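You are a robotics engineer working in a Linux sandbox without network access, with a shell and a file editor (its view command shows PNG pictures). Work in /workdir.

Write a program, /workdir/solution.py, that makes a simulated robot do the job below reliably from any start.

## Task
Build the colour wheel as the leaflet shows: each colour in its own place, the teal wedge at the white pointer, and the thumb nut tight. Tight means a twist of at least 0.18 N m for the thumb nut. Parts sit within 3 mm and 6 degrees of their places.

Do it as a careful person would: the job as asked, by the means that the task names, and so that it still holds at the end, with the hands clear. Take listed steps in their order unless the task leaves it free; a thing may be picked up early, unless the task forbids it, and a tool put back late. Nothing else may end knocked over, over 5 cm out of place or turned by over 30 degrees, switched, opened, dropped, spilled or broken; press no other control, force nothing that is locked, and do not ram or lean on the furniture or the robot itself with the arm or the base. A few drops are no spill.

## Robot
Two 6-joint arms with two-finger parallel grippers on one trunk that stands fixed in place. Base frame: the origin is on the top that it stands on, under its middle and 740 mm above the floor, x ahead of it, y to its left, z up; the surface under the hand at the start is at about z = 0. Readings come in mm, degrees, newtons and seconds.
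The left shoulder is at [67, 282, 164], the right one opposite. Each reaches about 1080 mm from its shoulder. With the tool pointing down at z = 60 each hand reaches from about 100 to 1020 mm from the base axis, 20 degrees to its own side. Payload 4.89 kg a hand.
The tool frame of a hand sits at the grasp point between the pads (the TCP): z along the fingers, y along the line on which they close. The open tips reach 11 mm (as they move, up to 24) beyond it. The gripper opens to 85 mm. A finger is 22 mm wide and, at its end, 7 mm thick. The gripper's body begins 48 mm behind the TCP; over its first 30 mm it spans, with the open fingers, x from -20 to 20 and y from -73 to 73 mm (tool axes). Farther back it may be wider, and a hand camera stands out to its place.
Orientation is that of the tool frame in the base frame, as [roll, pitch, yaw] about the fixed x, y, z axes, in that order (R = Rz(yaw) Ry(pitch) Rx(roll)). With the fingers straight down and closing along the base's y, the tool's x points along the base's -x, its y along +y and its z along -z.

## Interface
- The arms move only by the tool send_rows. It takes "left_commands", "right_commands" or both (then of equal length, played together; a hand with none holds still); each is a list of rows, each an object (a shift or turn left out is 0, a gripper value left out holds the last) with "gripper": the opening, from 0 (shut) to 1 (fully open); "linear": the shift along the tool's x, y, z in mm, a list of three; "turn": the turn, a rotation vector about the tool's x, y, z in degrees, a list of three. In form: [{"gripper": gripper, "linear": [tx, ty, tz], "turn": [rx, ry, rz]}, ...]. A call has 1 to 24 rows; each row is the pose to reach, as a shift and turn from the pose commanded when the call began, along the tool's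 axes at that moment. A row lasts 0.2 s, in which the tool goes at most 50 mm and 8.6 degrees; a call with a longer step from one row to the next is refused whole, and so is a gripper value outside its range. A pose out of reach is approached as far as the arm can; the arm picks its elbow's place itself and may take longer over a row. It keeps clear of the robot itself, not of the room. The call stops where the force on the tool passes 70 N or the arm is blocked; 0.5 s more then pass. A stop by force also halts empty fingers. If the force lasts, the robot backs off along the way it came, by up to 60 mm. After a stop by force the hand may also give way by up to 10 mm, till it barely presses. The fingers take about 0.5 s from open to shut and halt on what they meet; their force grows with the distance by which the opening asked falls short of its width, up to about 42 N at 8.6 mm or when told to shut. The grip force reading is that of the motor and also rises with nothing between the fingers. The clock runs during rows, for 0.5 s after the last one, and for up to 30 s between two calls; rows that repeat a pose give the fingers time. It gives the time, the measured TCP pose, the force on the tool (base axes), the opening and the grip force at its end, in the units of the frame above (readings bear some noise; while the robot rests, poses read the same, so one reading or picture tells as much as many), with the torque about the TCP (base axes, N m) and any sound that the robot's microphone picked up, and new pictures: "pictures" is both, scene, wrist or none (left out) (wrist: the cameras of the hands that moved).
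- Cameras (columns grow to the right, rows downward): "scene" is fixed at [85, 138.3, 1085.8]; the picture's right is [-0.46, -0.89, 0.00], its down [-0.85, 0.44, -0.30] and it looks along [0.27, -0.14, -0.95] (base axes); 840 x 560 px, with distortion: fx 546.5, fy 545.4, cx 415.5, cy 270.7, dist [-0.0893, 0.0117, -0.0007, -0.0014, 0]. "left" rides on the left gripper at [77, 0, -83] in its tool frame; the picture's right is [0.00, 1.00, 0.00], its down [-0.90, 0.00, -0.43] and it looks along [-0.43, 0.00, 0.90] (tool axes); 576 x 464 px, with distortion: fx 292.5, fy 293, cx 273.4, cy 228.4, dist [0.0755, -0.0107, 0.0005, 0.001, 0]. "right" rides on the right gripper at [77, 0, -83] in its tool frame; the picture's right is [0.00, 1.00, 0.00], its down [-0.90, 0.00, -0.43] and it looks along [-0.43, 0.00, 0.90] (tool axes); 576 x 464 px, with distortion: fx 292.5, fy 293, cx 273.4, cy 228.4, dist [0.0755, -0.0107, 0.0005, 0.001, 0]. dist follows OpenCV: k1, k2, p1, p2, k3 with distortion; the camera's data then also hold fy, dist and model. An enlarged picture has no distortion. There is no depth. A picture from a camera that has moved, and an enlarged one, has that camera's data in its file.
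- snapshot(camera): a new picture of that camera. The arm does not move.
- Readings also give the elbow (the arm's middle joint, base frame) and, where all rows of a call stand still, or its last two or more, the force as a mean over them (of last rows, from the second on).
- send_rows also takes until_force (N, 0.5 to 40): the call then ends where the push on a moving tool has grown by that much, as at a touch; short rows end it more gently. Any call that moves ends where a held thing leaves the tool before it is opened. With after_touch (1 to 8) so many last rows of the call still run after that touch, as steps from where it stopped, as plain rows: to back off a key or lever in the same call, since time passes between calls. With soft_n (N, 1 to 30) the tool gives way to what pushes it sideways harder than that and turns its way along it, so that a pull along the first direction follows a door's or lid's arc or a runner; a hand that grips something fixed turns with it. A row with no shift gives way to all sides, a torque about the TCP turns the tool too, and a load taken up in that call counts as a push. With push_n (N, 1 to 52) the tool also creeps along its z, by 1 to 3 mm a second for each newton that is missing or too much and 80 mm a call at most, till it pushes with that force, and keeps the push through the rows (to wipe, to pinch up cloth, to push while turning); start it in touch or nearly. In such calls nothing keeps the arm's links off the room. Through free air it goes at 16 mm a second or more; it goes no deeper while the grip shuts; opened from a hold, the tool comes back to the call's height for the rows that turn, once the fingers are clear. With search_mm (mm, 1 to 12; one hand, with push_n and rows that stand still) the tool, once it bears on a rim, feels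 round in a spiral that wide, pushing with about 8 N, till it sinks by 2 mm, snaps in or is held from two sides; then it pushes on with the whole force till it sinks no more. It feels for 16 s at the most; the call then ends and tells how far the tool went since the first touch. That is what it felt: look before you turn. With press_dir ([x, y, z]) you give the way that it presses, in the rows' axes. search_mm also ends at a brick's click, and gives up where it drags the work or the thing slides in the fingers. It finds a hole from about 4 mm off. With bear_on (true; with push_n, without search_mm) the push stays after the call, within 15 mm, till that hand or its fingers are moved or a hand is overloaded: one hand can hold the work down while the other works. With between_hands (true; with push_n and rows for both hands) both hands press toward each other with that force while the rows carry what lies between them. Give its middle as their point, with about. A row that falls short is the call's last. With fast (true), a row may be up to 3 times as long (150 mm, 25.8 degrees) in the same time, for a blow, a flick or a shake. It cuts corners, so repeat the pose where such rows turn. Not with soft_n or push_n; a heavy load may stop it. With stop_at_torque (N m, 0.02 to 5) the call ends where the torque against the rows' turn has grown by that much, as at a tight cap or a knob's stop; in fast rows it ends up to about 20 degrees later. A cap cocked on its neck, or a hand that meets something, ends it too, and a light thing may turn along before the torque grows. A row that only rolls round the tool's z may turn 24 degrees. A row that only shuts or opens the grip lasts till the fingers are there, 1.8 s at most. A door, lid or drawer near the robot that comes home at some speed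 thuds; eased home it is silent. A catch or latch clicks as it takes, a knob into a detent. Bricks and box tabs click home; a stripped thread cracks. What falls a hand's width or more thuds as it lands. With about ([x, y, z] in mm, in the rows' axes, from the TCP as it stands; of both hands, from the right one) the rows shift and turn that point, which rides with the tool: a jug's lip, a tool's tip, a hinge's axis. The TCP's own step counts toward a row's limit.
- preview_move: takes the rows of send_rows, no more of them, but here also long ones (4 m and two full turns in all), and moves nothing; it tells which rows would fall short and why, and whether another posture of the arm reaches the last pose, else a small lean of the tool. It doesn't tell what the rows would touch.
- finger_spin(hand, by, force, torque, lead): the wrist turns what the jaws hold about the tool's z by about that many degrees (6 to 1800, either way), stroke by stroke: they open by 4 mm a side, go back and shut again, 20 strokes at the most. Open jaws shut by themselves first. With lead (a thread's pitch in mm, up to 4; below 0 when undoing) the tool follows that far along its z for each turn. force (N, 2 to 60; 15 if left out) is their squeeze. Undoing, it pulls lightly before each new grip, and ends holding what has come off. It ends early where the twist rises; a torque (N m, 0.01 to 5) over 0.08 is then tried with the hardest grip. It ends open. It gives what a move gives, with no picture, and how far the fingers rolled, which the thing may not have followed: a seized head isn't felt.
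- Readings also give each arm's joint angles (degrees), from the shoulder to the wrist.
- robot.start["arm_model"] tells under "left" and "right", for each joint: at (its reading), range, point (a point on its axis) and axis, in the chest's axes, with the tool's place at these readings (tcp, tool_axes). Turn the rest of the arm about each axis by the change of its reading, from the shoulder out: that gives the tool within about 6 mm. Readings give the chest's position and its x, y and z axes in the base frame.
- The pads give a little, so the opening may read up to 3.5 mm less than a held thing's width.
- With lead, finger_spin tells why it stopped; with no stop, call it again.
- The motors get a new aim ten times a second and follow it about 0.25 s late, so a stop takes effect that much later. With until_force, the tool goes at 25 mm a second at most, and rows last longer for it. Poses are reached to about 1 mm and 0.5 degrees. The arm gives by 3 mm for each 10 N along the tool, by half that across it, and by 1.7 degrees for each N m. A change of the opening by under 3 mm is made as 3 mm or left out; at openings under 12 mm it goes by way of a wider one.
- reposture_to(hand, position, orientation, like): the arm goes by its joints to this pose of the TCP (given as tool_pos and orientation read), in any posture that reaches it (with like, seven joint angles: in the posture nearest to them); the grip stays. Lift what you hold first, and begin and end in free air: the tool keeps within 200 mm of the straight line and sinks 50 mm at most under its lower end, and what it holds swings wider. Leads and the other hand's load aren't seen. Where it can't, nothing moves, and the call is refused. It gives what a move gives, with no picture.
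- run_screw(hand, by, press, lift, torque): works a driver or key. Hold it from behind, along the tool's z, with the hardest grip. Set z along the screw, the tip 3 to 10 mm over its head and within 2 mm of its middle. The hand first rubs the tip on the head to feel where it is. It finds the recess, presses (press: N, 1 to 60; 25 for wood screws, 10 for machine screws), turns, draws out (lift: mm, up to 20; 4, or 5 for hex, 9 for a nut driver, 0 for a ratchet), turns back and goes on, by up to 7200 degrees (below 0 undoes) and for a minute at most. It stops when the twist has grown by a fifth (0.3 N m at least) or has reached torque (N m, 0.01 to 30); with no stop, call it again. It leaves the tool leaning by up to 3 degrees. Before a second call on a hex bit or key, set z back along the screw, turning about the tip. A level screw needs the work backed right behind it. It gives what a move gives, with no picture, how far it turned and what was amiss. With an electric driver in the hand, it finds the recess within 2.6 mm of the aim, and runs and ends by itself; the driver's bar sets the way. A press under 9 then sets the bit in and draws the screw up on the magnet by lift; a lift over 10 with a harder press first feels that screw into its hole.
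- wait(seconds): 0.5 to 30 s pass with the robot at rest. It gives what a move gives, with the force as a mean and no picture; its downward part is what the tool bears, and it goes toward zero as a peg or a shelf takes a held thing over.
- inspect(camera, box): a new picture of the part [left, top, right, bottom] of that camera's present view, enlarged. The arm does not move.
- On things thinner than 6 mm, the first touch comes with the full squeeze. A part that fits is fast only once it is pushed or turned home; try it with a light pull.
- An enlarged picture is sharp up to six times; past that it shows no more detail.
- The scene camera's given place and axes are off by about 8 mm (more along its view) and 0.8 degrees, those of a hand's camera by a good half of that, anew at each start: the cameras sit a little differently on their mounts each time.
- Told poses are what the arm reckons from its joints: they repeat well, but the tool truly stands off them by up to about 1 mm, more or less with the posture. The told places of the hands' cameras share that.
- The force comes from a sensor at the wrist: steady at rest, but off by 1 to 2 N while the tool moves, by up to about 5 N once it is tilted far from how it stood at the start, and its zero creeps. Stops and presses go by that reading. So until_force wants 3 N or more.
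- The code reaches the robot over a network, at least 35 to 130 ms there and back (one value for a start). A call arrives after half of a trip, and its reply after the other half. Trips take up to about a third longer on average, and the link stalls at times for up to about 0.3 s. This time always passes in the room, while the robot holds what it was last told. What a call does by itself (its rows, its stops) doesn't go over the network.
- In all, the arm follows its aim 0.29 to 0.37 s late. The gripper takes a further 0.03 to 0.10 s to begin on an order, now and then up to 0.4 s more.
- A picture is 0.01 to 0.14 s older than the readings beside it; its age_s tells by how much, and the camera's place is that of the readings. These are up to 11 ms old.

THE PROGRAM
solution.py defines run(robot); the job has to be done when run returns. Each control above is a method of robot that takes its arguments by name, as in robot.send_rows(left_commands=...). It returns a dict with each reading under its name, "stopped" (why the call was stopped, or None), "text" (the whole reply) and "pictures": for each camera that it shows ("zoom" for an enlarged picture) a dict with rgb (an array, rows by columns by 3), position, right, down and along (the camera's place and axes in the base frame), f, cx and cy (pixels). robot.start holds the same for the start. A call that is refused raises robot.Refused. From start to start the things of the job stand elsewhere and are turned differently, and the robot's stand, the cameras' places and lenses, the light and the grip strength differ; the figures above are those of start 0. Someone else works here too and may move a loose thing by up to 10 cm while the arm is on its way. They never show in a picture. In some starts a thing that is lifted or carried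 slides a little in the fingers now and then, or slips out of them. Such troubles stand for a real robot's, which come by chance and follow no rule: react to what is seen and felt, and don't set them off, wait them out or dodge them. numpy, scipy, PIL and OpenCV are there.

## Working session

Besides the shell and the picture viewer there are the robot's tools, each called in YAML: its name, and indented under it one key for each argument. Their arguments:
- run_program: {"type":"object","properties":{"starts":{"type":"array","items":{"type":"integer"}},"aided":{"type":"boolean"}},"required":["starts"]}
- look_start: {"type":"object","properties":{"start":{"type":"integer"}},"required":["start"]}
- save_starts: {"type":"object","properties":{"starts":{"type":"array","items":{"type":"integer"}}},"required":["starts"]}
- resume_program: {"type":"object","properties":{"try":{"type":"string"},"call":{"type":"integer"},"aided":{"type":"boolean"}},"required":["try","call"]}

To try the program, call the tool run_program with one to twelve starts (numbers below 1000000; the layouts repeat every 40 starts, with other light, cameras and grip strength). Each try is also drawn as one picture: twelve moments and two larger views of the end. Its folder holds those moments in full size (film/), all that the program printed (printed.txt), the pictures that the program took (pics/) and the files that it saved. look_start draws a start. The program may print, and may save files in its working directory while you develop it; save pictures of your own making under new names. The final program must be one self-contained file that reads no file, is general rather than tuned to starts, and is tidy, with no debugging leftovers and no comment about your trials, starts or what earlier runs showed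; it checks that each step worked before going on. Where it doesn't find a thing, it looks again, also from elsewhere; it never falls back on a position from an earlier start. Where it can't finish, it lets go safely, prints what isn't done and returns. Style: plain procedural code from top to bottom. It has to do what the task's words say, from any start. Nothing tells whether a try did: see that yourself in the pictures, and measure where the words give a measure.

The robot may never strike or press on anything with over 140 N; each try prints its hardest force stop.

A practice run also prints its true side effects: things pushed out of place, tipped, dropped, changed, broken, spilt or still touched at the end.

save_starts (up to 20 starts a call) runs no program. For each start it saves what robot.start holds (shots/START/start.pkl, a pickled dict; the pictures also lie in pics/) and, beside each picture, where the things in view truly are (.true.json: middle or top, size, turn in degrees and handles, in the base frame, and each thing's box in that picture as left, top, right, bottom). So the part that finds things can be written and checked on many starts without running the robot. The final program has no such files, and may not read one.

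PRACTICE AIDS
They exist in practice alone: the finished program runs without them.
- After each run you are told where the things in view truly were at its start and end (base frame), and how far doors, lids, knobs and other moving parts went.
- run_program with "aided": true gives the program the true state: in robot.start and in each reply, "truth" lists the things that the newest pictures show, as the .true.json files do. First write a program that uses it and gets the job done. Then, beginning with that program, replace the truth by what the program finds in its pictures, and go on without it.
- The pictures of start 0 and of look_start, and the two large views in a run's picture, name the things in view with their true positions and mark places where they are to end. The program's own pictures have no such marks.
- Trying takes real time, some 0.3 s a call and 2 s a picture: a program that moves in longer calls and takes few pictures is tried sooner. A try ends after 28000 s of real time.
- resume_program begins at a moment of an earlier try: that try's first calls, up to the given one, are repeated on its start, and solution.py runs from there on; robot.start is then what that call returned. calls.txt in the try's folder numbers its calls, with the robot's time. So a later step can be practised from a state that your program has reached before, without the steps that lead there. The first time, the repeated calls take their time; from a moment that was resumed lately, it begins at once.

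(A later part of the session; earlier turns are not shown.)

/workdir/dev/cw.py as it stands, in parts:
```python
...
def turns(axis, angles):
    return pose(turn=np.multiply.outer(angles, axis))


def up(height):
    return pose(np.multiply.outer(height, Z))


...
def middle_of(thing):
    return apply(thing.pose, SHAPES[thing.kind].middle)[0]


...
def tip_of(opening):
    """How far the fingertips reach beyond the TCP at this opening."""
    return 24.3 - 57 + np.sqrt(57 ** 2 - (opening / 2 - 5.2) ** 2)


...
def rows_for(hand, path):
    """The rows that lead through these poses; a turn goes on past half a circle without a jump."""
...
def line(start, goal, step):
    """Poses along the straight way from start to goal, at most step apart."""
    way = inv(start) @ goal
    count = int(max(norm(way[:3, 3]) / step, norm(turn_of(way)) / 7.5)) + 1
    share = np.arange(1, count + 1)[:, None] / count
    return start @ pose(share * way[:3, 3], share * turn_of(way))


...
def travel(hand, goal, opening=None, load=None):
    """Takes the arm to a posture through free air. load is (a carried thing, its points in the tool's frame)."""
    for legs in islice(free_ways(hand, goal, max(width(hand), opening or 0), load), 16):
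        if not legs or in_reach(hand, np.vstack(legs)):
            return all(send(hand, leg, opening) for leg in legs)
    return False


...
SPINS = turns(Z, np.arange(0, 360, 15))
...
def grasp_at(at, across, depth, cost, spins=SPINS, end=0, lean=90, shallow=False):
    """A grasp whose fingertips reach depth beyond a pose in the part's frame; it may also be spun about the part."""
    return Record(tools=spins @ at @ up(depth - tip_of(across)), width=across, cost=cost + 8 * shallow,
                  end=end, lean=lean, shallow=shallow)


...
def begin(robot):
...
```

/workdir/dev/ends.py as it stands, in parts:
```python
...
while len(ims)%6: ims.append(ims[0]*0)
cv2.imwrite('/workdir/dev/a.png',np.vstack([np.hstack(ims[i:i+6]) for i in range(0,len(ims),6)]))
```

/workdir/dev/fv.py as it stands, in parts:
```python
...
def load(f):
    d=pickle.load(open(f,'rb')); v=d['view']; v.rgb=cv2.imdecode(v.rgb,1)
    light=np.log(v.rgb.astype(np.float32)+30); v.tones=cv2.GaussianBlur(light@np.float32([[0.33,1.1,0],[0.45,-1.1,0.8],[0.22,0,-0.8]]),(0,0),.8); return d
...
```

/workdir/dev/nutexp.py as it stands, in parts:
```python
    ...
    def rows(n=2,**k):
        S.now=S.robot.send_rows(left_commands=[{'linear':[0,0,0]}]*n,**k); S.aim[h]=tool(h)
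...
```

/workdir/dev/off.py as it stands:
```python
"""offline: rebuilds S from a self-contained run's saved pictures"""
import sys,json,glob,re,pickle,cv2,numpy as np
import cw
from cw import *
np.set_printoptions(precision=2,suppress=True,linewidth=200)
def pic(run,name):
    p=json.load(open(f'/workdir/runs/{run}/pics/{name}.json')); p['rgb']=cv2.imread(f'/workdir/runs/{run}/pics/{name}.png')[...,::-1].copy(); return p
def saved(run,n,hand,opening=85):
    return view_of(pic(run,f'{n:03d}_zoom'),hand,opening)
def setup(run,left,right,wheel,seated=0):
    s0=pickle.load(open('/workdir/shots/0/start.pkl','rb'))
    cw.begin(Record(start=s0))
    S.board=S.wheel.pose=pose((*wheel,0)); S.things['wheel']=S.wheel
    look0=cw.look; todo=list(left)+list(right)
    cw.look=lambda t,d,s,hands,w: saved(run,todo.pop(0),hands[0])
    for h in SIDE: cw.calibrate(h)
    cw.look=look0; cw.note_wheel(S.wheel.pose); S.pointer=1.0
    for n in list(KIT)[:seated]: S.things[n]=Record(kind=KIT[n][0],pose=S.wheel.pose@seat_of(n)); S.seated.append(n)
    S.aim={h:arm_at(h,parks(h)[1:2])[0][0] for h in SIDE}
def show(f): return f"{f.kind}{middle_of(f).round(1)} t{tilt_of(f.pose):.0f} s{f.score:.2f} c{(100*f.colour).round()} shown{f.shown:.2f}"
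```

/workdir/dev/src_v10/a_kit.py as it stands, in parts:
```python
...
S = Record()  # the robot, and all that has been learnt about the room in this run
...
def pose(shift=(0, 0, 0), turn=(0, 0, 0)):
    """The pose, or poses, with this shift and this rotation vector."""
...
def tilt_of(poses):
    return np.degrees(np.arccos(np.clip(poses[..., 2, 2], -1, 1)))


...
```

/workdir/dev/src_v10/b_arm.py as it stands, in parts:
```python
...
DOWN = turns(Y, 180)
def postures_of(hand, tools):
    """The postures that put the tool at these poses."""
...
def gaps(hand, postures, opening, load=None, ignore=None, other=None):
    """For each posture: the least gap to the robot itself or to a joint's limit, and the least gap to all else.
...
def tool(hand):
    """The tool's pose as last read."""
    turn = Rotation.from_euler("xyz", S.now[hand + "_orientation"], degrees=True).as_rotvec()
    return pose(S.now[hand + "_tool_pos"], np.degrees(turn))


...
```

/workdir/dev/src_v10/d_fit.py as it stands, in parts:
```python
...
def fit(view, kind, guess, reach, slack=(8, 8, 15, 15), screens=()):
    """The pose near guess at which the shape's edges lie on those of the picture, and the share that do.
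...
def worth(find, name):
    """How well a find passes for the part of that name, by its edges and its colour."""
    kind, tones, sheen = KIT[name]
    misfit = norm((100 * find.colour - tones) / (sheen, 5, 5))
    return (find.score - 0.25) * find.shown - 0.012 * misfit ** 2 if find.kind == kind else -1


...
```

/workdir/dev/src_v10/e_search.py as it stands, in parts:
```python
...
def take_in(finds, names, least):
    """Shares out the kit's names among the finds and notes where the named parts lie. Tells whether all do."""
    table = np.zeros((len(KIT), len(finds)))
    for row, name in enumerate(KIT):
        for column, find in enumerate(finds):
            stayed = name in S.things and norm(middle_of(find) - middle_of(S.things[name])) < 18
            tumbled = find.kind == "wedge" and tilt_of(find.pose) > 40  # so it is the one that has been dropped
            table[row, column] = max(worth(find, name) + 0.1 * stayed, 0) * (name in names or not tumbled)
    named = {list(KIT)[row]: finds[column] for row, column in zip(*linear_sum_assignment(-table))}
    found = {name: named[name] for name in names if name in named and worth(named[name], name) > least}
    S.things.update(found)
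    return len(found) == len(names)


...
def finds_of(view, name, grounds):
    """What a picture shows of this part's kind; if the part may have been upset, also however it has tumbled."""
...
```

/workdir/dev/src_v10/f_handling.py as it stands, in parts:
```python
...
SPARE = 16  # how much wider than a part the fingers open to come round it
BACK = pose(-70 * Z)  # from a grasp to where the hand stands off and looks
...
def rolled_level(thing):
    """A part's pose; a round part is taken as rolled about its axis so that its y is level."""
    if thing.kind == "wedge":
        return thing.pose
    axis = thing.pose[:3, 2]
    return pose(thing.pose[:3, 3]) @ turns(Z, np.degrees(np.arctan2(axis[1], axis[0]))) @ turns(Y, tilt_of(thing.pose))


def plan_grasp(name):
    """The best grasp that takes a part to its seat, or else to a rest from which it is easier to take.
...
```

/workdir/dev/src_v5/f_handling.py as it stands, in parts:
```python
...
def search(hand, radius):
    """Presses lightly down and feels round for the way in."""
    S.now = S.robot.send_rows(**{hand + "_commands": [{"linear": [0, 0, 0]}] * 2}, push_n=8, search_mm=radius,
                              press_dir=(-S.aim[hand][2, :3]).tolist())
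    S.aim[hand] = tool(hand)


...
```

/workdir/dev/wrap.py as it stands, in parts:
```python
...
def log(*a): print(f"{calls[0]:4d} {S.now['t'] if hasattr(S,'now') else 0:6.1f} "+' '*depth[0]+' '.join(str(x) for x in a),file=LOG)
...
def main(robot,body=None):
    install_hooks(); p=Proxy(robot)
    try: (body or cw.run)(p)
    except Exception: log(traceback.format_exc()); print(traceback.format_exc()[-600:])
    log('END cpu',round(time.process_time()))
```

```bash
cd /workdir/dev; sleep 2; export OMP_NUM_THREADS=1 OPENBLAS_NUM_THREADS=1; cat > t434.py <<'E'
from off import *
run='045_start434'
setup(run,(9,14,19,23),(33,37,42,47),(305,-10),16)
S.upset.add('thumb nut')
print(S.hands,S.wheel.pose[:3,3])
for n in 803,820,829,838,842,846,850,861:
    v=saved(run,n,'right')
    fs=finds_of(v,'thumb nut',[8])
    print(n,[ (show(f),f.pose[:3,2].round(2),round(worth(f,'thumb nut'),2)) for f in fs])
    if n==829 and fs: keep=fs[0]
S.things['thumb nut']=keep
pickle.dump({k:v for k,v in vars(S).items() if k not in('robot',)},open('s434.pkl','wb'))
for n in 824,833,856,867:
    v=saved(run,n,'right'); at,s=fit(v,'nut',rolled_level(keep),4,(2,2,8,8)); print(n,round(s,2),(at-keep.pose)[:3,3].round(1),postures_of('right',v.tool).round(),postures_of('right',v.tool@inv(BACK)).round())
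for k in range(8):
    p=plan_grasp('thumb nut')
    if p is None: print(None); break
    t=p.part@p.tool; U=postures_of(p.hand,t); S.misses.append((p.hand,U))
    print(p.hand,round(p.cost),p.rest,p.width,U.round(),'slant',tilt_of(DOWN@t).round(),np.round(gaps(p.hand,U[None],p.width+SPARE,ignore=keep),1).ravel())
E
python3 t434.py
```

```text
['left', 'right'] [305.31  -9.78   0.01]
803 [('nut[ 234.3 -477.8   13.4] t0 s0.80 c[-3.  6. 26.] shown1.00', array([ 0., -0.,  1.]), np.float64(0.53))]
820 [('nut[ 164.2 -468.1   13.1] t72 s0.81 c[-20.   6.  24.] shown1.00', array([0.9 , 0.32, 0.31]), np.float64(0.55))]
829 [('nut[ 164.  -468.1   13.1] t72 s0.81 c[-36.   6.  24.] shown1.00', array([0.9 , 0.32, 0.31]), np.float64(0.55))]
838 [('nut[ 164.2 -464.4   14.7] t90 s0.36 c[-14.   7.  25.] shown1.00', array([ 0.19, -0.98, -0.  ]), np.float64(0.1))]
842 []
846 [('nut[ 163.7 -467.7   13.1] t72 s0.73 c[-27.   5.  22.] shown1.00', array([0.9 , 0.31, 0.31]), np.float64(0.46))]
850 [('nut[ 163.4 -468.1   13.1] t72 s0.77 c[-30.   7.  26.] shown1.00', array([0.89, 0.33, 0.31]), np.float64(0.52))]
861 [('nut[ 163.7 -468.1   13.1] t72 s0.79 c[-11.   5.  24.] shown1.00', array([0.9 , 0.31, 0.31]), np.float64(0.52))]
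824 0.85 [ 0.7 -1.   0.4] [-44. 143.  93.  21. 105. 112.] [-49. 114.  30.  20. 107. 107.]
833 0.87 [ 0.  -0.2  1.2] [-44. 144.  93.  21. 105. -68.] [-49. 114.  30.  20. 107. -73.]
856 0.86 [ 0.  -0.1  1.2] [-44. 143.  94.  21. 105. -69.] [-50. 113.  31.  20. 107. -74.]
867 0.83 [ 0.5 -0.6  0.4] [-44. 143.  94.  21. 105. 112.] [-50. 114.  31.  20. 107. 107.]
right 513 0 30 [-49. 115.  32.  20. 107. 107.] slant 25.0 [6.1 1.2]
right 518 0 30 [-49. 115.  32.  20. 107. -73.] slant 25.0 [6.1 1.2]
right 553 0 30 [-49. 115.  32.  20. 107. 107.] slant 25.0 [6.1 1.2]
right 558 0 30 [-49. 115.  32.  20. 107. -73.] slant 25.0 [6.1 1.2]
right 593 0 30 [-49. 115.  32.  20. 107. 107.] slant 25.0 [6.1 1.2]
right 598 0 30 [-49. 115.  32.  20. 107. -73.] slant 25.0 [6.1 1.2]
right 633 0 30 [-49. 115.  32.  20. 107. 107.] slant 25.0 [6.1 1.2]
right 638 0 30 [-49. 115.  32.  20. 107. -73.] slant 25.0 [6.1 1.2]
```

```bash
cd /workdir/dev; cat sol_dev.py; cat > x434.py <<'E'
"""practice only: which poses near the arm's base does the robot accept?"""
import wrap,cw,pickle,numpy as np
from cw import *
def probe(robot):
    def body(r):
        cw.begin(r); d=pickle.load(open('/workdir/dev/s434.pkl','rb'))
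        for k in 'board','wheel','things','hands','seated': setattr(S,k,d[k])
        nut=S.things['thumb nut']; h='right'
        S.board=None
        print(cw.travel(h,np.array([-44,200,330,21,105,112.]),46)); S.board=d['board']
        print(cw.travel(h,np.array([-44,143,110,21,105,112.]),46))
        def prev(goal,tag):
            path=line(S.aim[h],goal,5)[-24:]
            t=r.preview_move(right_commands=rows_for(h,path))['text']
            U=postures_of(h,goal)
            wrap.log(tag,U.round(),np.round(gaps(h,U[None],46,ignore=nut),1).ravel(),len(path),' '.join(t.split('\n'))[:420])
        p=cw.plan_grasp('thumb nut'); prev(p.part@p.tool,'plan')
        part=rolled_level(nut)
        for lean in 70,60,50,40,30,20:
            for z in 20,23:
                g=grasp_at(up(z)@turns(Y,-lean-90+90)@turns(Z,0),30,5,15,SPINS[:1])
                for l in (180+lean,180-lean):
                    t=part@up(z)@turns(Y,l)@up(5-tip_of(30))
                    if t[2,2]<-0.3:
                        ts=t@turns(Z,[0,180]); t=ts[np.abs(postures_of(h,ts)[:,5]-107).argmin()]
                        prev(t,f'lean{lean} z{z} slant{tilt_of(DOWN@t):.0f}')
    wrap.main(robot,body)
E
cat > ../solution.py <<'E'
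import sys; sys.path.insert(0,'/workdir/dev')
import x434
def run(robot): x434.probe(robot)
E
```

```text
import os,sys
os.environ.setdefault('OMP_NUM_THREADS','1'); os.environ.setdefault('OPENBLAS_NUM_THREADS','1')
sys.path.insert(0,'/workdir/dev')
import wrap
def run(robot): wrap.main(robot)
```

run_program:
  starts: [434]

```text
start 434: the program ran to its end; ended at 10 s after 17 calls; force stops 0; side effects: none; picture: runs/046_start434/film.png
truly, at the start (base frame, mm): teal wedge middle [206.0, -256.0, 28.0], turned 164.0 degrees; navy wedge middle [208.0, 179.0, 28.0], turned -65.0 degrees; plum wedge middle [308.0, -294.0, 28.0], turned -110.0 degrees; pink wedge middle [312.0, 180.0, 28.0], turned 90.0 degrees; red wedge middle [117.0, -205.0, 16.0], turned 14.0 degrees; coral wedge middle [408.0, 180.0, 28.0], turned -90.0 degrees; mustard wedge middle [308.0, -201.0, 28.0], turned -65.0 degrees; cream wedge middle [110.0, 288.0, 16.0], turned -134.0 degrees; brown wedge middle [412.0, -200.0, 28.0], turned 90.0 degrees; sage wedge middle [308.0, 275.0, 28.0], turned -80.0 degrees; white sample disc middle [305.0, 370.0, 23.0], turned -90.0 degrees; grey sample disc middle [238.0, 417.0, 23.0], turned 6.0 degrees; black sample disc middle [395.0, 370.0, 23.0], turned -90.0 degrees; gold sample disc middle [249.0, 358.0, 23.0], turned 79.0 degrees; hub plate middle [415.0, -310.0, 21.0], turned -90.0 degrees; steel washer middle [280.0, -395.0, 22.0], turned -90.0 degrees
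truly, at the end (base frame, mm): teal wedge middle [206.0, -256.0, 28.0], turned 164.0 degrees; navy wedge middle [208.0, 179.0, 28.0], turned -65.0 degrees; plum wedge middle [308.0, -294.0, 28.0], turned -110.0 degrees; pink wedge middle [312.0, 180.0, 28.0], turned 90.0 degrees; red wedge middle [117.0, -205.0, 16.0], turned 14.0 degrees; coral wedge middle [408.0, 180.0, 28.0], turned -90.0 degrees; mustard wedge middle [308.0, -201.0, 28.0], turned -65.0 degrees; cream wedge middle [110.0, 288.0, 16.0], turned -134.0 degrees; brown wedge middle [412.0, -200.0, 28.0], turned 90.0 degrees; sage wedge middle [308.0, 275.0, 28.0], turned -80.0 degrees; white sample disc middle [305.0, 370.0, 23.0], turned -90.0 degrees; grey sample disc middle [238.0, 417.0, 23.0], turned 6.0 degrees; black sample disc middle [395.0, 370.0, 23.0], turned -90.0 degrees; gold sample disc middle [249.0, 358.0, 23.0], turned 79.0 degrees; hub plate middle [415.0, -310.0, 21.0], turned -90.0 degrees; steel washer middle [280.0, -395.0, 22.0], turned -90.0 degrees
True
True
```

```bash
cd /workdir; cp dev/sol_final_v10.py solution.py; cut -c1-520 runs/046_start434/log.txt
```

```text
   4    7.2  = plan_grasp plan(right cost 491 rest 0 w30 lean 50 U[-49. 115.  32.  20. 107. 107.]) 
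   5    7.2 plan [-49. 115.  32.  20. 107. 107.] [6.1 1.2] 17 right hand would fall short: row 14, 15, 16, 17 (row 14: the arm would meet the robot's body; short by 6.0 mm and 0.0 degrees; no clear posture reaches the last pose from here)
   6    7.2 lean70 z20 slant2 [-110.    5.   34.   -1.   91.   50.] [-1050.    -64.4] 18 right hand would fall short: row 5, 6, 7, 8, 9, 10, 11, 12, 13, 14, 15, 16, 17, 18 (row 5: the arm would meet the robot's body; short by 5.0 mm and 2.0 degrees; no clear posture reaches the last pose from here)
   7    7.2 lean70 z23 slant2 [-109.    5.   35.   -1.   92.   51.] [-1050.    -66.1] 18 right hand would fall short: row 5, 6, 7, 8, 9, 10, 11, 12, 13, 14, 15, 16, 17, 18 (row 5: the arm would meet the robot's body; short by 5.0 mm and 1.0 degrees; no clear posture reaches the last pose from here)
   8    7.2 lean60 z20 slant12 [-65.  88.  33.   1. 102.  95.] [-97.6  -0.2] 18 right hand would fall short: row 6, 7, 8, 9, 10, 11, 12, 13, 14, 15, 16, 17, 18 (row 6: the arm would meet the robot's body; short by 3.0 mm and 1.0 degrees; no clear posture reaches the last pose from here)
   9    7.2 lean60 z23 slant12 [-63.  91.  34.   1. 102.  97.] [-94.6  -1. ] 17 right hand would fall short: row 6, 7, 8, 9, 10, 11, 12, 13, 14, 15, 16, 17 (row 6: the arm would meet the robot's body; short by 4.0 mm and 1.0 degrees; no clear posture reaches the last pose from here)
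  10    7.2 lean50 z20 slant22 [-45. 113.  32.  10. 110. 117.] [-67.9  -0.6] 18 right hand would fall short: row 10, 11, 12, 13, 14, 15, 16, 17, 18 (row 10: the arm would meet the robot's body; short by 3.0 mm and 1.0 degrees; no clear posture reaches the last pose from here)
  11    7.2 lean50 z23 slant22 [-44. 115.  33.  10. 110. 118.] [-61.4  -0.8] 17 right hand would fall short: row 11, 12, 13, 14, 15, 16, 17 (row 11: the arm would meet the robot's body; short by 7.0 mm and 1.0 degrees; no clear posture reaches the last pose from here)
  12    7.2 lean40 z20 slant32 [-34. 123.  31.  20. 115. 131.] [-5.6 -0.5] 18 right hand would fall short: row 13, 14, 15, 16, 17, 18 (row 13: the arm would meet the robot's body; short by 6.0 mm and 1.0 degrees; no clear posture reaches the last pose from here)
  13    7.2 lean40 z23 slant32 [-33. 125.  32.  21. 115. 132.] [ 1.9 -1. ] 17 right hand would fall short: row 13, 14, 15, 16, 17 (row 13: the arm would meet the robot's body; short by 6.0 mm and 1.0 degrees; no clear posture reaches the last pose from here)
  14    7.2 lean30 z20 slant42 [-27. 127.  29.  32. 119. 142.] [ 6.6 -0.4] 18 right hand would fall short: row 13, 14, 15, 16, 17, 18 (row 13: the arm would meet the robot's body; short by 5.0 mm and 1.0 degrees; no clear posture reaches the last pose from here)
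  15    7.2 lean30 z23 slant42 [-26. 130.  30.  32. 119. 143.] [ 8.8 -1.4] 18 right hand would fall short: row 14, 15, 16, 17, 18 (row 14: the arm would meet the robot's body; short by 5.0 mm and 2.0 degrees; another posture of the arm reaches the last pose)
  16    7.2 lean20 z20 slant52 [-22. 130.  27.  44. 121. 151.] [  7.2 -17.4] 18 right hand would fall short: row 13, 14, 15, 16, 17, 18 (row 13: the arm would meet the robot's body; short by 4.0 mm and 1.0 degrees; another posture of the arm reaches the last pose)
  17    7.2 lean20 z23 slant52 [-21. 132.  27.  44. 121. 152.] [  9.5 -16.5] 18 right hand would fall short: row 14, 15, 16, 17, 18 (row 14: the arm would meet the robot's body; short by 4.0 mm and 1.0 degrees; another posture of the arm reaches the last pose)
  17    7.2 END cpu 2
```

```bash
cd /workdir; cat > dev/pat.py <<'E'
import sys,glob,re
for r in sorted(sum((glob.glob(f'/workdir/runs/{a}_start*') for a in sys.argv[1:]),[])):
    fs=sorted(int(re.findall(r'(\d+)_zoom',f)[0]) for f in glob.glob(r+'/pics/*_zoom.png'))
    calls=[l.split() for l in open(r+'/calls.txt')]
    idx=[k for k,c in enumerate(calls) if c[3]=='inspect']
    # groups of pictures taken from one place
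    g=[]
    for k,f in zip(idx,fs):
        if g and calls[k-2][3]=='inspect': g[-1].append(f)
        else: g.append([f])
    s=''.join('s' if len(x)==1 else 'P' for x in g)
    out=[];pos=0
    for m in re.finditer(r's+P*',s):
        t=m.group()
        if m.start()>0 and t not in('ssPPP',): out.append(f"{g[m.start()][0]}:{t.count('s')}s{t.count('P')}P")
        elif m.start()==0: out.append(f"first:{t.count('s')}s{t.count('P')}P")
    print(r[-12:],len(calls),calls[-1][1],' '.join(out))
E
python3 dev/pat.py 044 045
```

```text
044_start412 862 1366.5 first:19s3P 522:3s3P 678:1s2P 698:6s3P 764:3s3P 804:6s3P 896:2s2P
044_start413 889 1483.2 first:19s3P 515:3s3P 676:1s2P 737:3s3P 784:11s3P 927:2s2P
044_start414 834 1302.8 first:19s3P 527:3s3P 687:1s2P 750:3s3P 793:3s3P 870:2s2P
044_start415 918 1441.3 first:19s3P 396:6s3P 548:3s3P 591:4s3P 725:1s2P 789:3s3P 832:9s3P 954:2s2P
044_start416 806 1295.7 first:19s3P 524:3s3P 687:3s3P 731:3s3P 774:3s3P 842:2s2P
044_start417 857 1360.3 first:19s3P 404:2s6P 551:3s3P 713:1s2P 775:3s3P 818:3s3P 894:2s2P
044_start418 859 1343.7 first:19s3P 505:3s3P 666:1s2P 731:3s3P 778:11s3P 879:2s4P
044_start419 955 1533.9 first:19s3P 140:9s3P 246:4s3P 353:6s3P 497:2s5P 639:10s3P 854:3s3P 900:3s3P 943:3s3P 1011:2s0P
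044_start420 844 1332.2 first:19s3P 519:7s3P 736:3s3P 781:3s3P 824:3s3P 897:2s0P
044_start421 925 1487.7 first:19s3P 224:2s4P 534:7s3P 632:6s3P 738:1s2P 800:3s3P 842:9s3P 964:2s2P
044_start422 872 1380.3 first:19s3P 404:2s5P 543:3s3P 587:6s3P 734:1s2P 796:3s3P 839:3s3P 908:2s2P
044_start423 939 1470.6 first:19s3P 136:2s2P 562:3s3P 637:7s3P 765:1s2P 827:3s3P 869:6s3P 974:2s2P
045_start424 857 1341.3 first:19s3P 516:3s3P 558:4s3P 691:1s2P 756:3s3P 799:6s3P 894:2s2P
045_start425 847 1328.5 first:19s3P 185:6s3P 553:3s3P 711:1s2P 772:3s3P 815:3s3P 882:2s2P
045_start426 807 1268.6 first:19s3P 524:3s3P 684:1s2P 747:3s3P 790:3s3P 858:2s0P
045_start427 1442 2121.0 first:19s3P 142:17s3P 583:3s3P 626:52s3P 922:51s2P 1162:24s3P 1295:3s3P 1343:3s3P 1388:13s3P 1503:2s0P
045_start428 855 1327.3 first:19s3P 522:3s3P 684:1s2P 744:3s3P 784:5s3P 890:2s2P
045_start429 795 1281.3 first:19s3P 516:3s3P 672:3s3P 717:3s3P 758:4s3P 846:2s0P
045_start430 839 1325.2 first:19s3P 526:3s3P 685:1s2P 748:3s3P 787:3s3P 876:2s2P
045_start431 943 1442.0 first:19s3P 516:3s3P 560:8s3P 671:13s3P 820:3s3P 867:3s3P 907:3s3P 982:2s2P
045_start432 864 1339.1 first:19s3P 523:3s3P 567:6s3P 662:4s3P 708:1s2P 770:3s3P 812:6s3P 898:2s2P
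045_start433 899 1406.5 first:19s3P 139:4s3P 422:2s6P 572:3s3P 615:6s3P 758:1s2P 819:3s3P 859:3s3P 936:2s2P
045_start434 1553 2196.8 first:19s3P 521:3s3P 694:1s2P 756:3s3P 799:168s0P
045_start435 831 1227.9 first:19s3P 512:3s3P 553:7s3P 687:1s2P 750:3s3P 794:3s3P 866:2s2P
```

```bash
cd /workdir; cat > dev/seq.py <<'E'
import sys,glob,re,cv2,numpy as np
# usage: seq.py cols width run:first[:count] ...
cols,w=int(sys.argv[1]),int(sys.argv[2]); rows=[]
for a in sys.argv[3:]:
    run,first=a.split(':')[:2]; r=glob.glob(f'/workdir/runs/{run[:3]}_start{run[3:]}')[0]
    fs=sorted(int(re.findall(r'(\d+)_zoom',f)[0]) for f in glob.glob(r+'/pics/*_zoom.png')); k=fs.index(int(first)); ims=[]
    for n in fs[k:k+cols]:
        im=cv2.resize(cv2.imread(f'{r}/pics/{n:03d}_zoom.png'),(w,w*464//576),interpolation=cv2.INTER_AREA)
        cv2.putText(im,f'{run[3:]}:{n}' if not ims else str(n),(2,12),0,0.42,(0,255,255),1); ims.append(im)
    rows.append(np.hstack(ims+[ims[0]*0]*(cols-len(ims))))
cv2.imwrite('/workdir/dev/a.png',np.vstack(rows))
E
python3 dev/seq.py 13 150 044413:784 044418:778 044415:832 044421:842 045427:1388 045431:671 044419:140 044419:639 044419:497 044421:534
```

```text
(no output)
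```

View /workdir/dev/a.png

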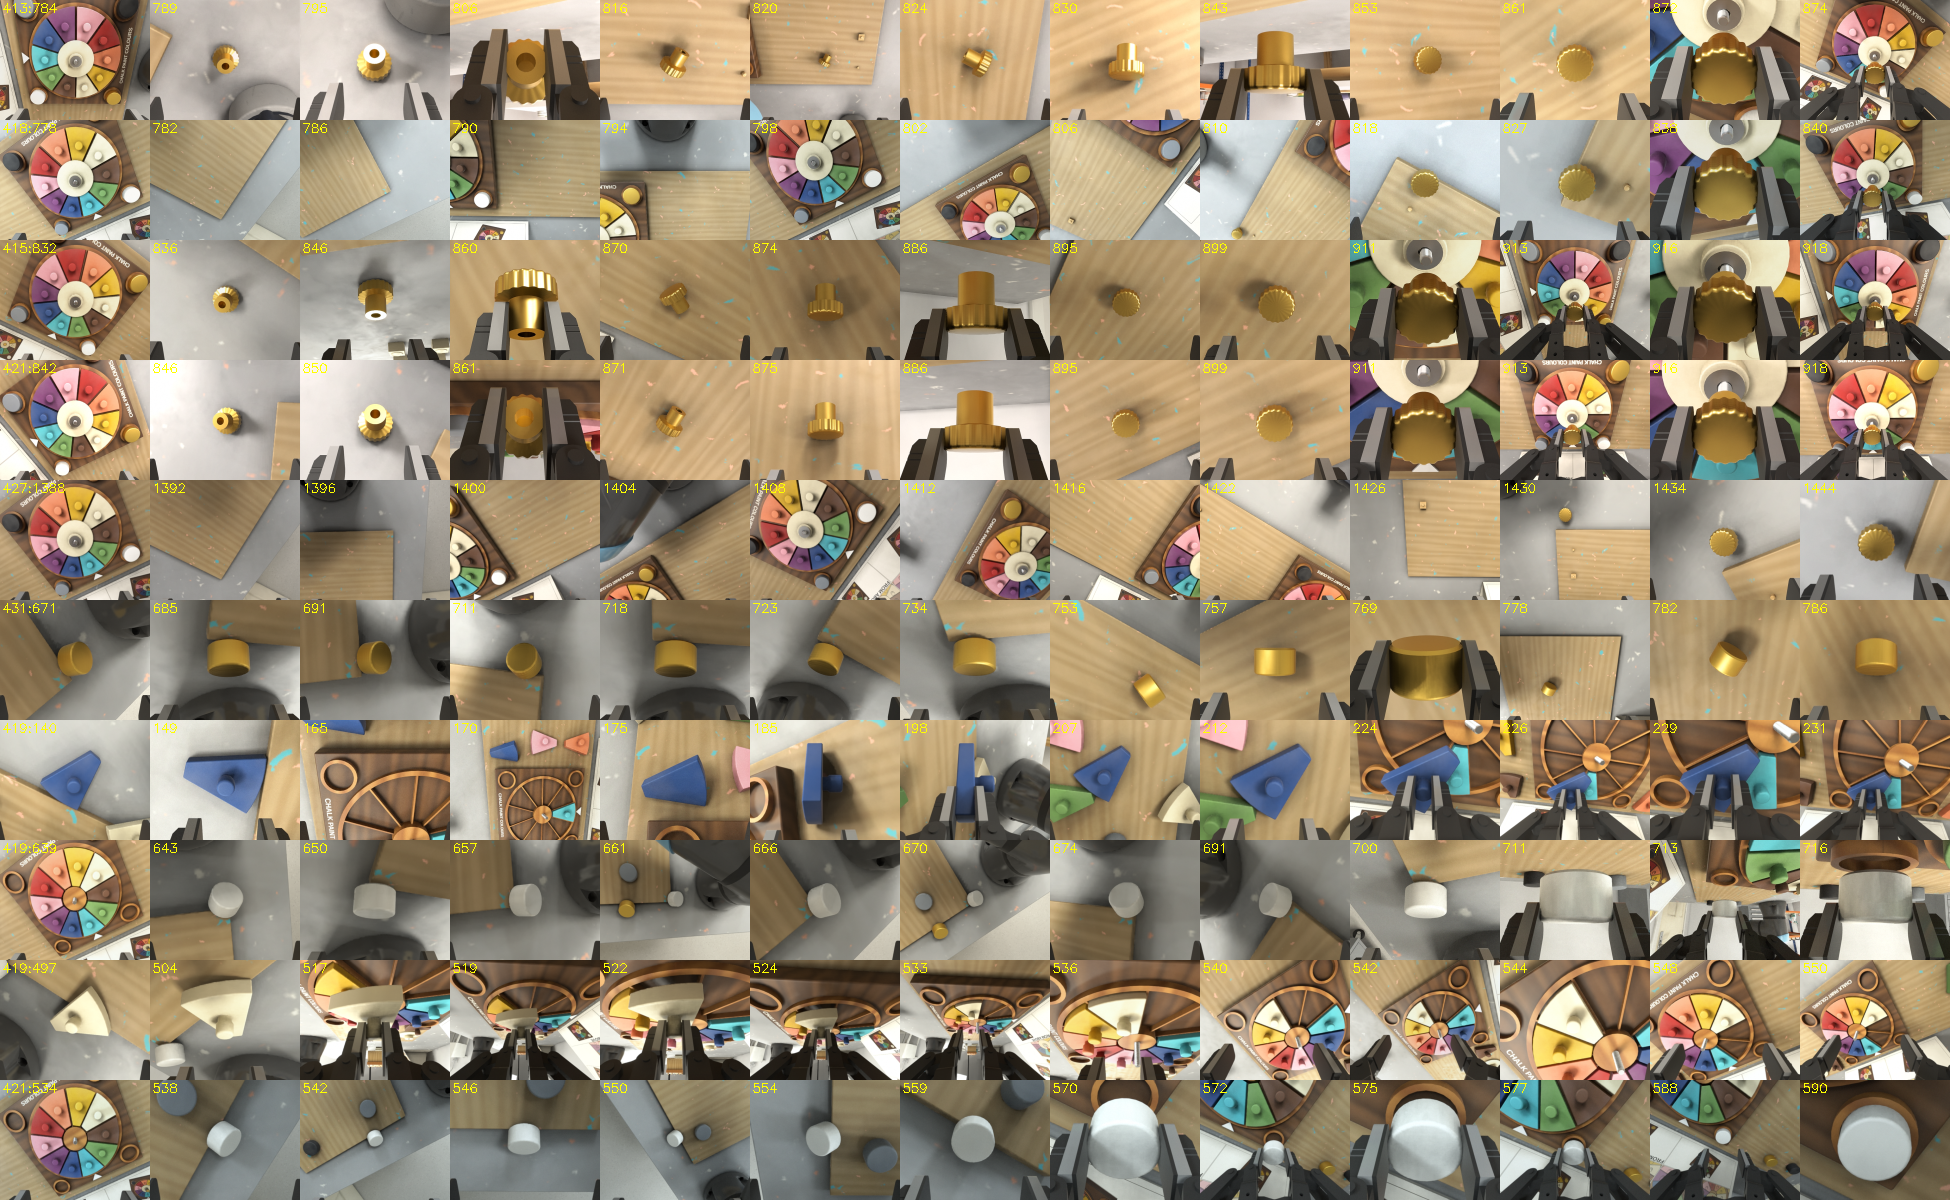

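```bash
cd /workdir; python3 - <<'E'
import glob,re,numpy as np
res={'white':[], 'grey':[], 'black':[]}
logs=sorted(glob.glob('runs/0[23]*_start*/log.txt'))
print(len(logs))
for f in logs:
    L=open(f).read().split('\n')
    for i,l in enumerate(L):
        m=re.search(r' spot (white|grey|black) disc \[(.*?)\] 210',l)
        if not m: continue
        tgt=np.array(m.group(2).split(),float)
        for l2 in L[i+1:i+14]:
            if '= spot' in l2: break
            if '= detect' in l2:
                for mm in re.finditer(r'disc\[(.*?)\]t(\d+) s([\d.]+) c\[(.*?)\]',l2):
                    p=np.array(mm.group(1).split(),float); c=np.array(mm.group(4).split(),float)
                    if np.linalg.norm(p-tgt)<18: res[m.group(1)].append((c[0],c[1],c[2],float(mm.group(3)),f[5:17]))
for k,v in res.items():
    a=np.array([x[:4] for x in v]); print(k,len(v))
    if len(v):
        print(np.percentile(a,[0,2,10,50,90,98,100],axis=0).T.round(1))
E
grep -m3 -n "spot white" -A6 runs/038_start*/log.txt | head -20 | cut -c1-250; ls runs | cut -c1-3 | uniq -c | tr '\n' ' '
```

```text
79
white 83
[[  8.   20.6  37.   46.   55.8  73.   98. ]
 [-19.  -16.  -14.  -13.  -12.2 -10.9  -9. ]
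 [-23.  -19.4 -18.  -17.  -15.  -14.  -14. ]
 [  0.4   0.5   0.6   0.9   1.    1.    1. ]]
grey 79
[[-32.  -28.8 -20.4  -6.    4.   23.3  40. ]
 [-18.  -18.  -18.  -17.  -16.  -12.  -11. ]
 [-23.  -22.  -22.  -21.  -19.  -15.6 -15. ]
 [  0.4   0.4   0.5   0.8   0.9   0.9   0.9]]
black 59
[[-81.  -77.4 -65.2 -60.  -52.8 -49.  -41. ]
 [-15.  -14.  -14.  -13.  -13.  -12.2 -12. ]
 [-21.  -20.  -20.  -19.  -18.  -17.  -17. ]
 [  0.6   0.6   0.8   0.9   0.9   1.    1. ]]
      1 002       1 004       1 005       3 006       6 007       3 008      12 009      10 010       2 011       8 012       2 013       6 014       1 015       1 016       1 017       1 018       1 019       1 020       8 021       1 022       3 023      12 024       4 025       2 026       6 027      12 028       1 029       1 030       1 031       1 032       1 033      12 034      12 035       1 036       1 037       1 038      12 039       1 040       1 041       1 042       1 043      12 044      12 045       1 046 
```

```bash
cd /workdir; python3 - <<'E'
import glob,re,numpy as np
logs=sorted(glob.glob('runs/0[123]*_start*/log.txt'))
for f in logs:
    L=open(f).read().split('\n')
    for i,l in enumerate(L):
        m=re.search(r' spot (white|grey) disc \[(.*?)\] 210',l)
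        if not m: continue
        tgt=np.array(m.group(2).split(),float)
        for j,l2 in enumerate(L[i+1:i+14]):
            if '= spot' in l2: break
            if '= detect' in l2:
                for mm in re.finditer(r'disc\[(.*?)\]t(\d+) s([\d.]+) c\[(.*?)\]',l2):
                    p=np.array(mm.group(1).split(),float); c=np.array(mm.group(4).split(),float)
                    if np.linalg.norm(p-tgt)<18 and ((m.group(1)=='white' and (c[0]<33 or c[1]<-15)) or (m.group(1)=='grey' and (c[0]>10 or c[1]>-15))):
                        res=[x for x in L[i+1:i+20] if '= spot' in x][0].split('=')[1]
                        print(f[5:17],l[:5],m.group(1),p,mm.group(2),mm.group(3),c,res)
E
```

```text
012_start20/  506  white [181.2 407.6  18.4] 90 0.91 [ 21. -13. -17.]  spot True cpu1.4
012_start20/  509  white [181.7 407.5  18.5] 90 0.92 [ 22. -14. -17.]  spot True cpu1.2
012_start20/  512  white [181.5 407.8  18.3] 90 0.91 [ 22. -14. -17.]  spot True cpu1.2
012_start20/  515  white [181.5 407.6  18.4] 90 0.91 [ 20. -14. -17.]  spot True cpu1.3
012_start20/  518  white [181.6 407.7  18.5] 90 0.91 [ 20. -14. -17.]  spot True cpu1.2
012_start20/  521  white [181.5 407.6  18.5] 90 0.91 [ 21. -13. -17.]  spot True cpu1.3
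012_start20/  524  white [181.5 407.6  18.5] 90 0.90 [ 20. -13. -17.]  spot True cpu1.3
012_start20/  527  white [181.5 407.6  18.7] 90 0.91 [ 21. -13. -17.]  spot True cpu1.3
012_start34/  755  white [305.6 368.5  23.6] 0 0.99 [ 42. -16. -18.]  spot True cpu1.2
014_start34/  115  white [305.4 368.8  24. ] 3 0.93 [ 53. -17. -20.]  spot True cpu1.7
021_start0/l  939  grey [527.    6.8   9. ] 79 0.36 [ 12. -12. -16.]  spot True cpu1.5
021_start0/l  955  grey [527.8 139.4  13.5] 116 0.41 [-11. -11. -15.]  spot True cpu1.0
021_start20/  807  white [181.1 407.7  18. ] 90 0.72 [ 29. -12. -16.]  spot True cpu1.3
021_start34/  847  white [305.2 368.7  24.3] 3 0.94 [ 53. -16. -19.]  spot True cpu1.0
021_start34/  996  grey [ 400.6 -109.9   54.5] 27 0.70 [ 30. -17. -21.]  spot True cpu1.7
021_start7/l 1063  white [451.  133.4  47. ] 0 0.60 [ 56. -19. -18.]  spot True cpu1.8
024_start129  471  white [195.1 391.4  18. ] 34 0.78 [ 31. -14. -16.]  spot True cpu1.6
024_start133  452  white [304.9 770.2  24.1] 2 0.92 [ 30. -13. -17.]  spot True cpu1.6
024_start140  490  white [182.  406.4  18. ] 90 0.78 [ 20. -13. -15.]  spot True cpu1.1
024_start147  560  grey [199.4 584.7  16.6] 29 0.74 [ 13. -18. -20.]  spot True cpu1.3
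028_start258  449  white [322.3 661.1  24.6] 4 0.91 [ 39. -16. -23.]  spot True cpu2.3
028_start259  487  white [192.5 464.   17.2] 34 0.92 [  8. -13. -18.]  spot True cpu2.1
035_start267  669  grey [198.7 583.5  16.2] 29 0.60 [ 18. -17. -22.]  spot True cpu2.3
035_start276  473  white [199.2 486.3  15.1] 26 0.86 [ 21. -13. -17.]  spot True cpu2.1
035_start278  521  grey [521.4 -47.4  24.1] 72 0.36 [ 40. -12. -15.]  spot False cpu1.9
035_start298  463  white [321.3 661.8  23.6] 3 0.93 [ 45. -16. -20.]  spot True cpu2.6
```

```bash
cd /workdir/dev; export OMP_NUM_THREADS=1 OPENBLAS_NUM_THREADS=1; python3 - <<'E'
p='src/e_search.py'; s=open(p).read()
a='''            stayed = name in S.things and norm(middle_of(find) - middle_of(S.things[name])) < 18
            tumbled = find.kind == "wedge" and tilt_of(find.pose) > 40  # so it is the one that has been dropped
            table[row, column] = max(worth(find, name) + 0.1 * stayed, 0) * (name in names or not tumbled)
'''
b='''            moved = norm(middle_of(find) - middle_of(S.things[name])) if name in S.things else np.inf
            tumbled = find.kind == "wedge" and tilt_of(find.pose) > 40  # so it is the one that has been dropped
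            if name in names or not (tumbled or (name in S.seated and moved > 45)):
                table[row, column] = max(worth(find, name) + 0.1 * (moved < 18), 0)
'''
assert s.count(a)==1; open(p,'w').write(s.replace(a,b))
E
python3 build.py; diff cw.py sol_final_v10.py
cat > t427b.py <<'E'
from off import *
run='045_start427'
setup(run,(13,18,23,27),(36,41,46,51),(351,141),11)
S.things['black disc']=Record(kind='disc',pose=pose((301,531,12)))
for n in 638,642,647,651,655,660,664,668,672,676,680,685,689,693,697,701,705,711,715,719,728,732,736,740,744,748,752,756:
    S.things['grey disc']=Record(kind='disc',pose=pose((195,590,0)))
    h='left' if n<720 else 'right'
    v=saved(run,n,h); fs=finds_of(v,'grey disc',[8])
    print(n,[(least,take_in(fs,['grey disc'],least)) for least in (0.25,0.1)],middle_of(S.things['grey disc']).round())
E
python3 t427b.py
```

```text
1010c1010
<             moved = norm(middle_of(find) - middle_of(S.things[name])) if name in S.things else np.inf
---
>             stayed = name in S.things and norm(middle_of(find) - middle_of(S.things[name])) < 18
1012,1013c1012
<             if name in names or not (tumbled or (name in S.seated and moved > 45)):
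<                 table[row, column] = max(worth(find, name) + 0.1 * (moved < 18), 0)
---
>             table[row, column] = max(worth(find, name) + 0.1 * stayed, 0) * (name in names or not tumbled)
638 [(0.25, False), (0.1, True)] [261. 641.  19.]
642 [(0.25, True), (0.1, True)] [261. 639.  17.]
647 [(0.25, False), (0.1, True)] [263. 641.  11.]
651 [(0.25, True), (0.1, True)] [265. 643.  17.]
655 [(0.25, True), (0.1, True)] [263. 640.  11.]
660 [(0.25, False), (0.1, False)] [195. 590.  11.]
664 [(0.25, False), (0.1, False)] [195. 590.  11.]
668 [(0.25, False), (0.1, False)] [195. 590.  11.]
672 [(0.25, False), (0.1, False)] [195. 590.  11.]
676 [(0.25, False), (0.1, False)] [195. 590.  11.]
680 [(0.25, False), (0.1, False)] [195. 590.  11.]
685 [(0.25, False), (0.1, False)] [195. 590.  11.]
689 [(0.25, False), (0.1, False)] [195. 590.  11.]
693 [(0.25, False), (0.1, False)] [195. 590.  11.]
697 [(0.25, False), (0.1, False)] [195. 590.  11.]
701 [(0.25, False), (0.1, False)] [195. 590.  11.]
705 [(0.25, False), (0.1, True)] [514.  40.  36.]
711 [(0.25, False), (0.1, False)] [195. 590.  11.]
715 [(0.25, False), (0.1, False)] [195. 590.  11.]
719 [(0.25, False), (0.1, False)] [195. 590.  11.]
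728 [(0.25, False), (0.1, False)] [195. 590.  11.]
732 [(0.25, False), (0.1, False)] [195. 590.  11.]
736 [(0.25, False), (0.1, False)] [195. 590.  11.]
740 [(0.25, False), (0.1, False)] [195. 590.  11.]
744 [(0.25, False), (0.1, False)] [195. 590.  11.]
748 [(0.25, False), (0.1, False)] [195. 590.  11.]
752 [(0.25, False), (0.1, False)] [195. 590.  11.]
756 [(0.25, False), (0.1, False)] [195. 590.  11.]
```

```bash
cd /workdir; cp dev/cw.py dev/sol_final_v11.py; cp -r dev/src dev/src_v11; cp dev/sol_final_v11.py solution.py; python3 -m py_compile solution.py; awk 'length>120' solution.py | wc -l; grep -n "open(\|import " solution.py
```

```text
0
6:from itertools import islice
7:from types import SimpleNamespace as Record
9:import cv2
10:import numpy as np
11:from numpy.linalg import inv, norm
12:from scipy.fft import fft2, ifft2
13:from scipy.optimize import least_squares, linear_sum_assignment
14:from scipy.spatial.transform import Rotation
```

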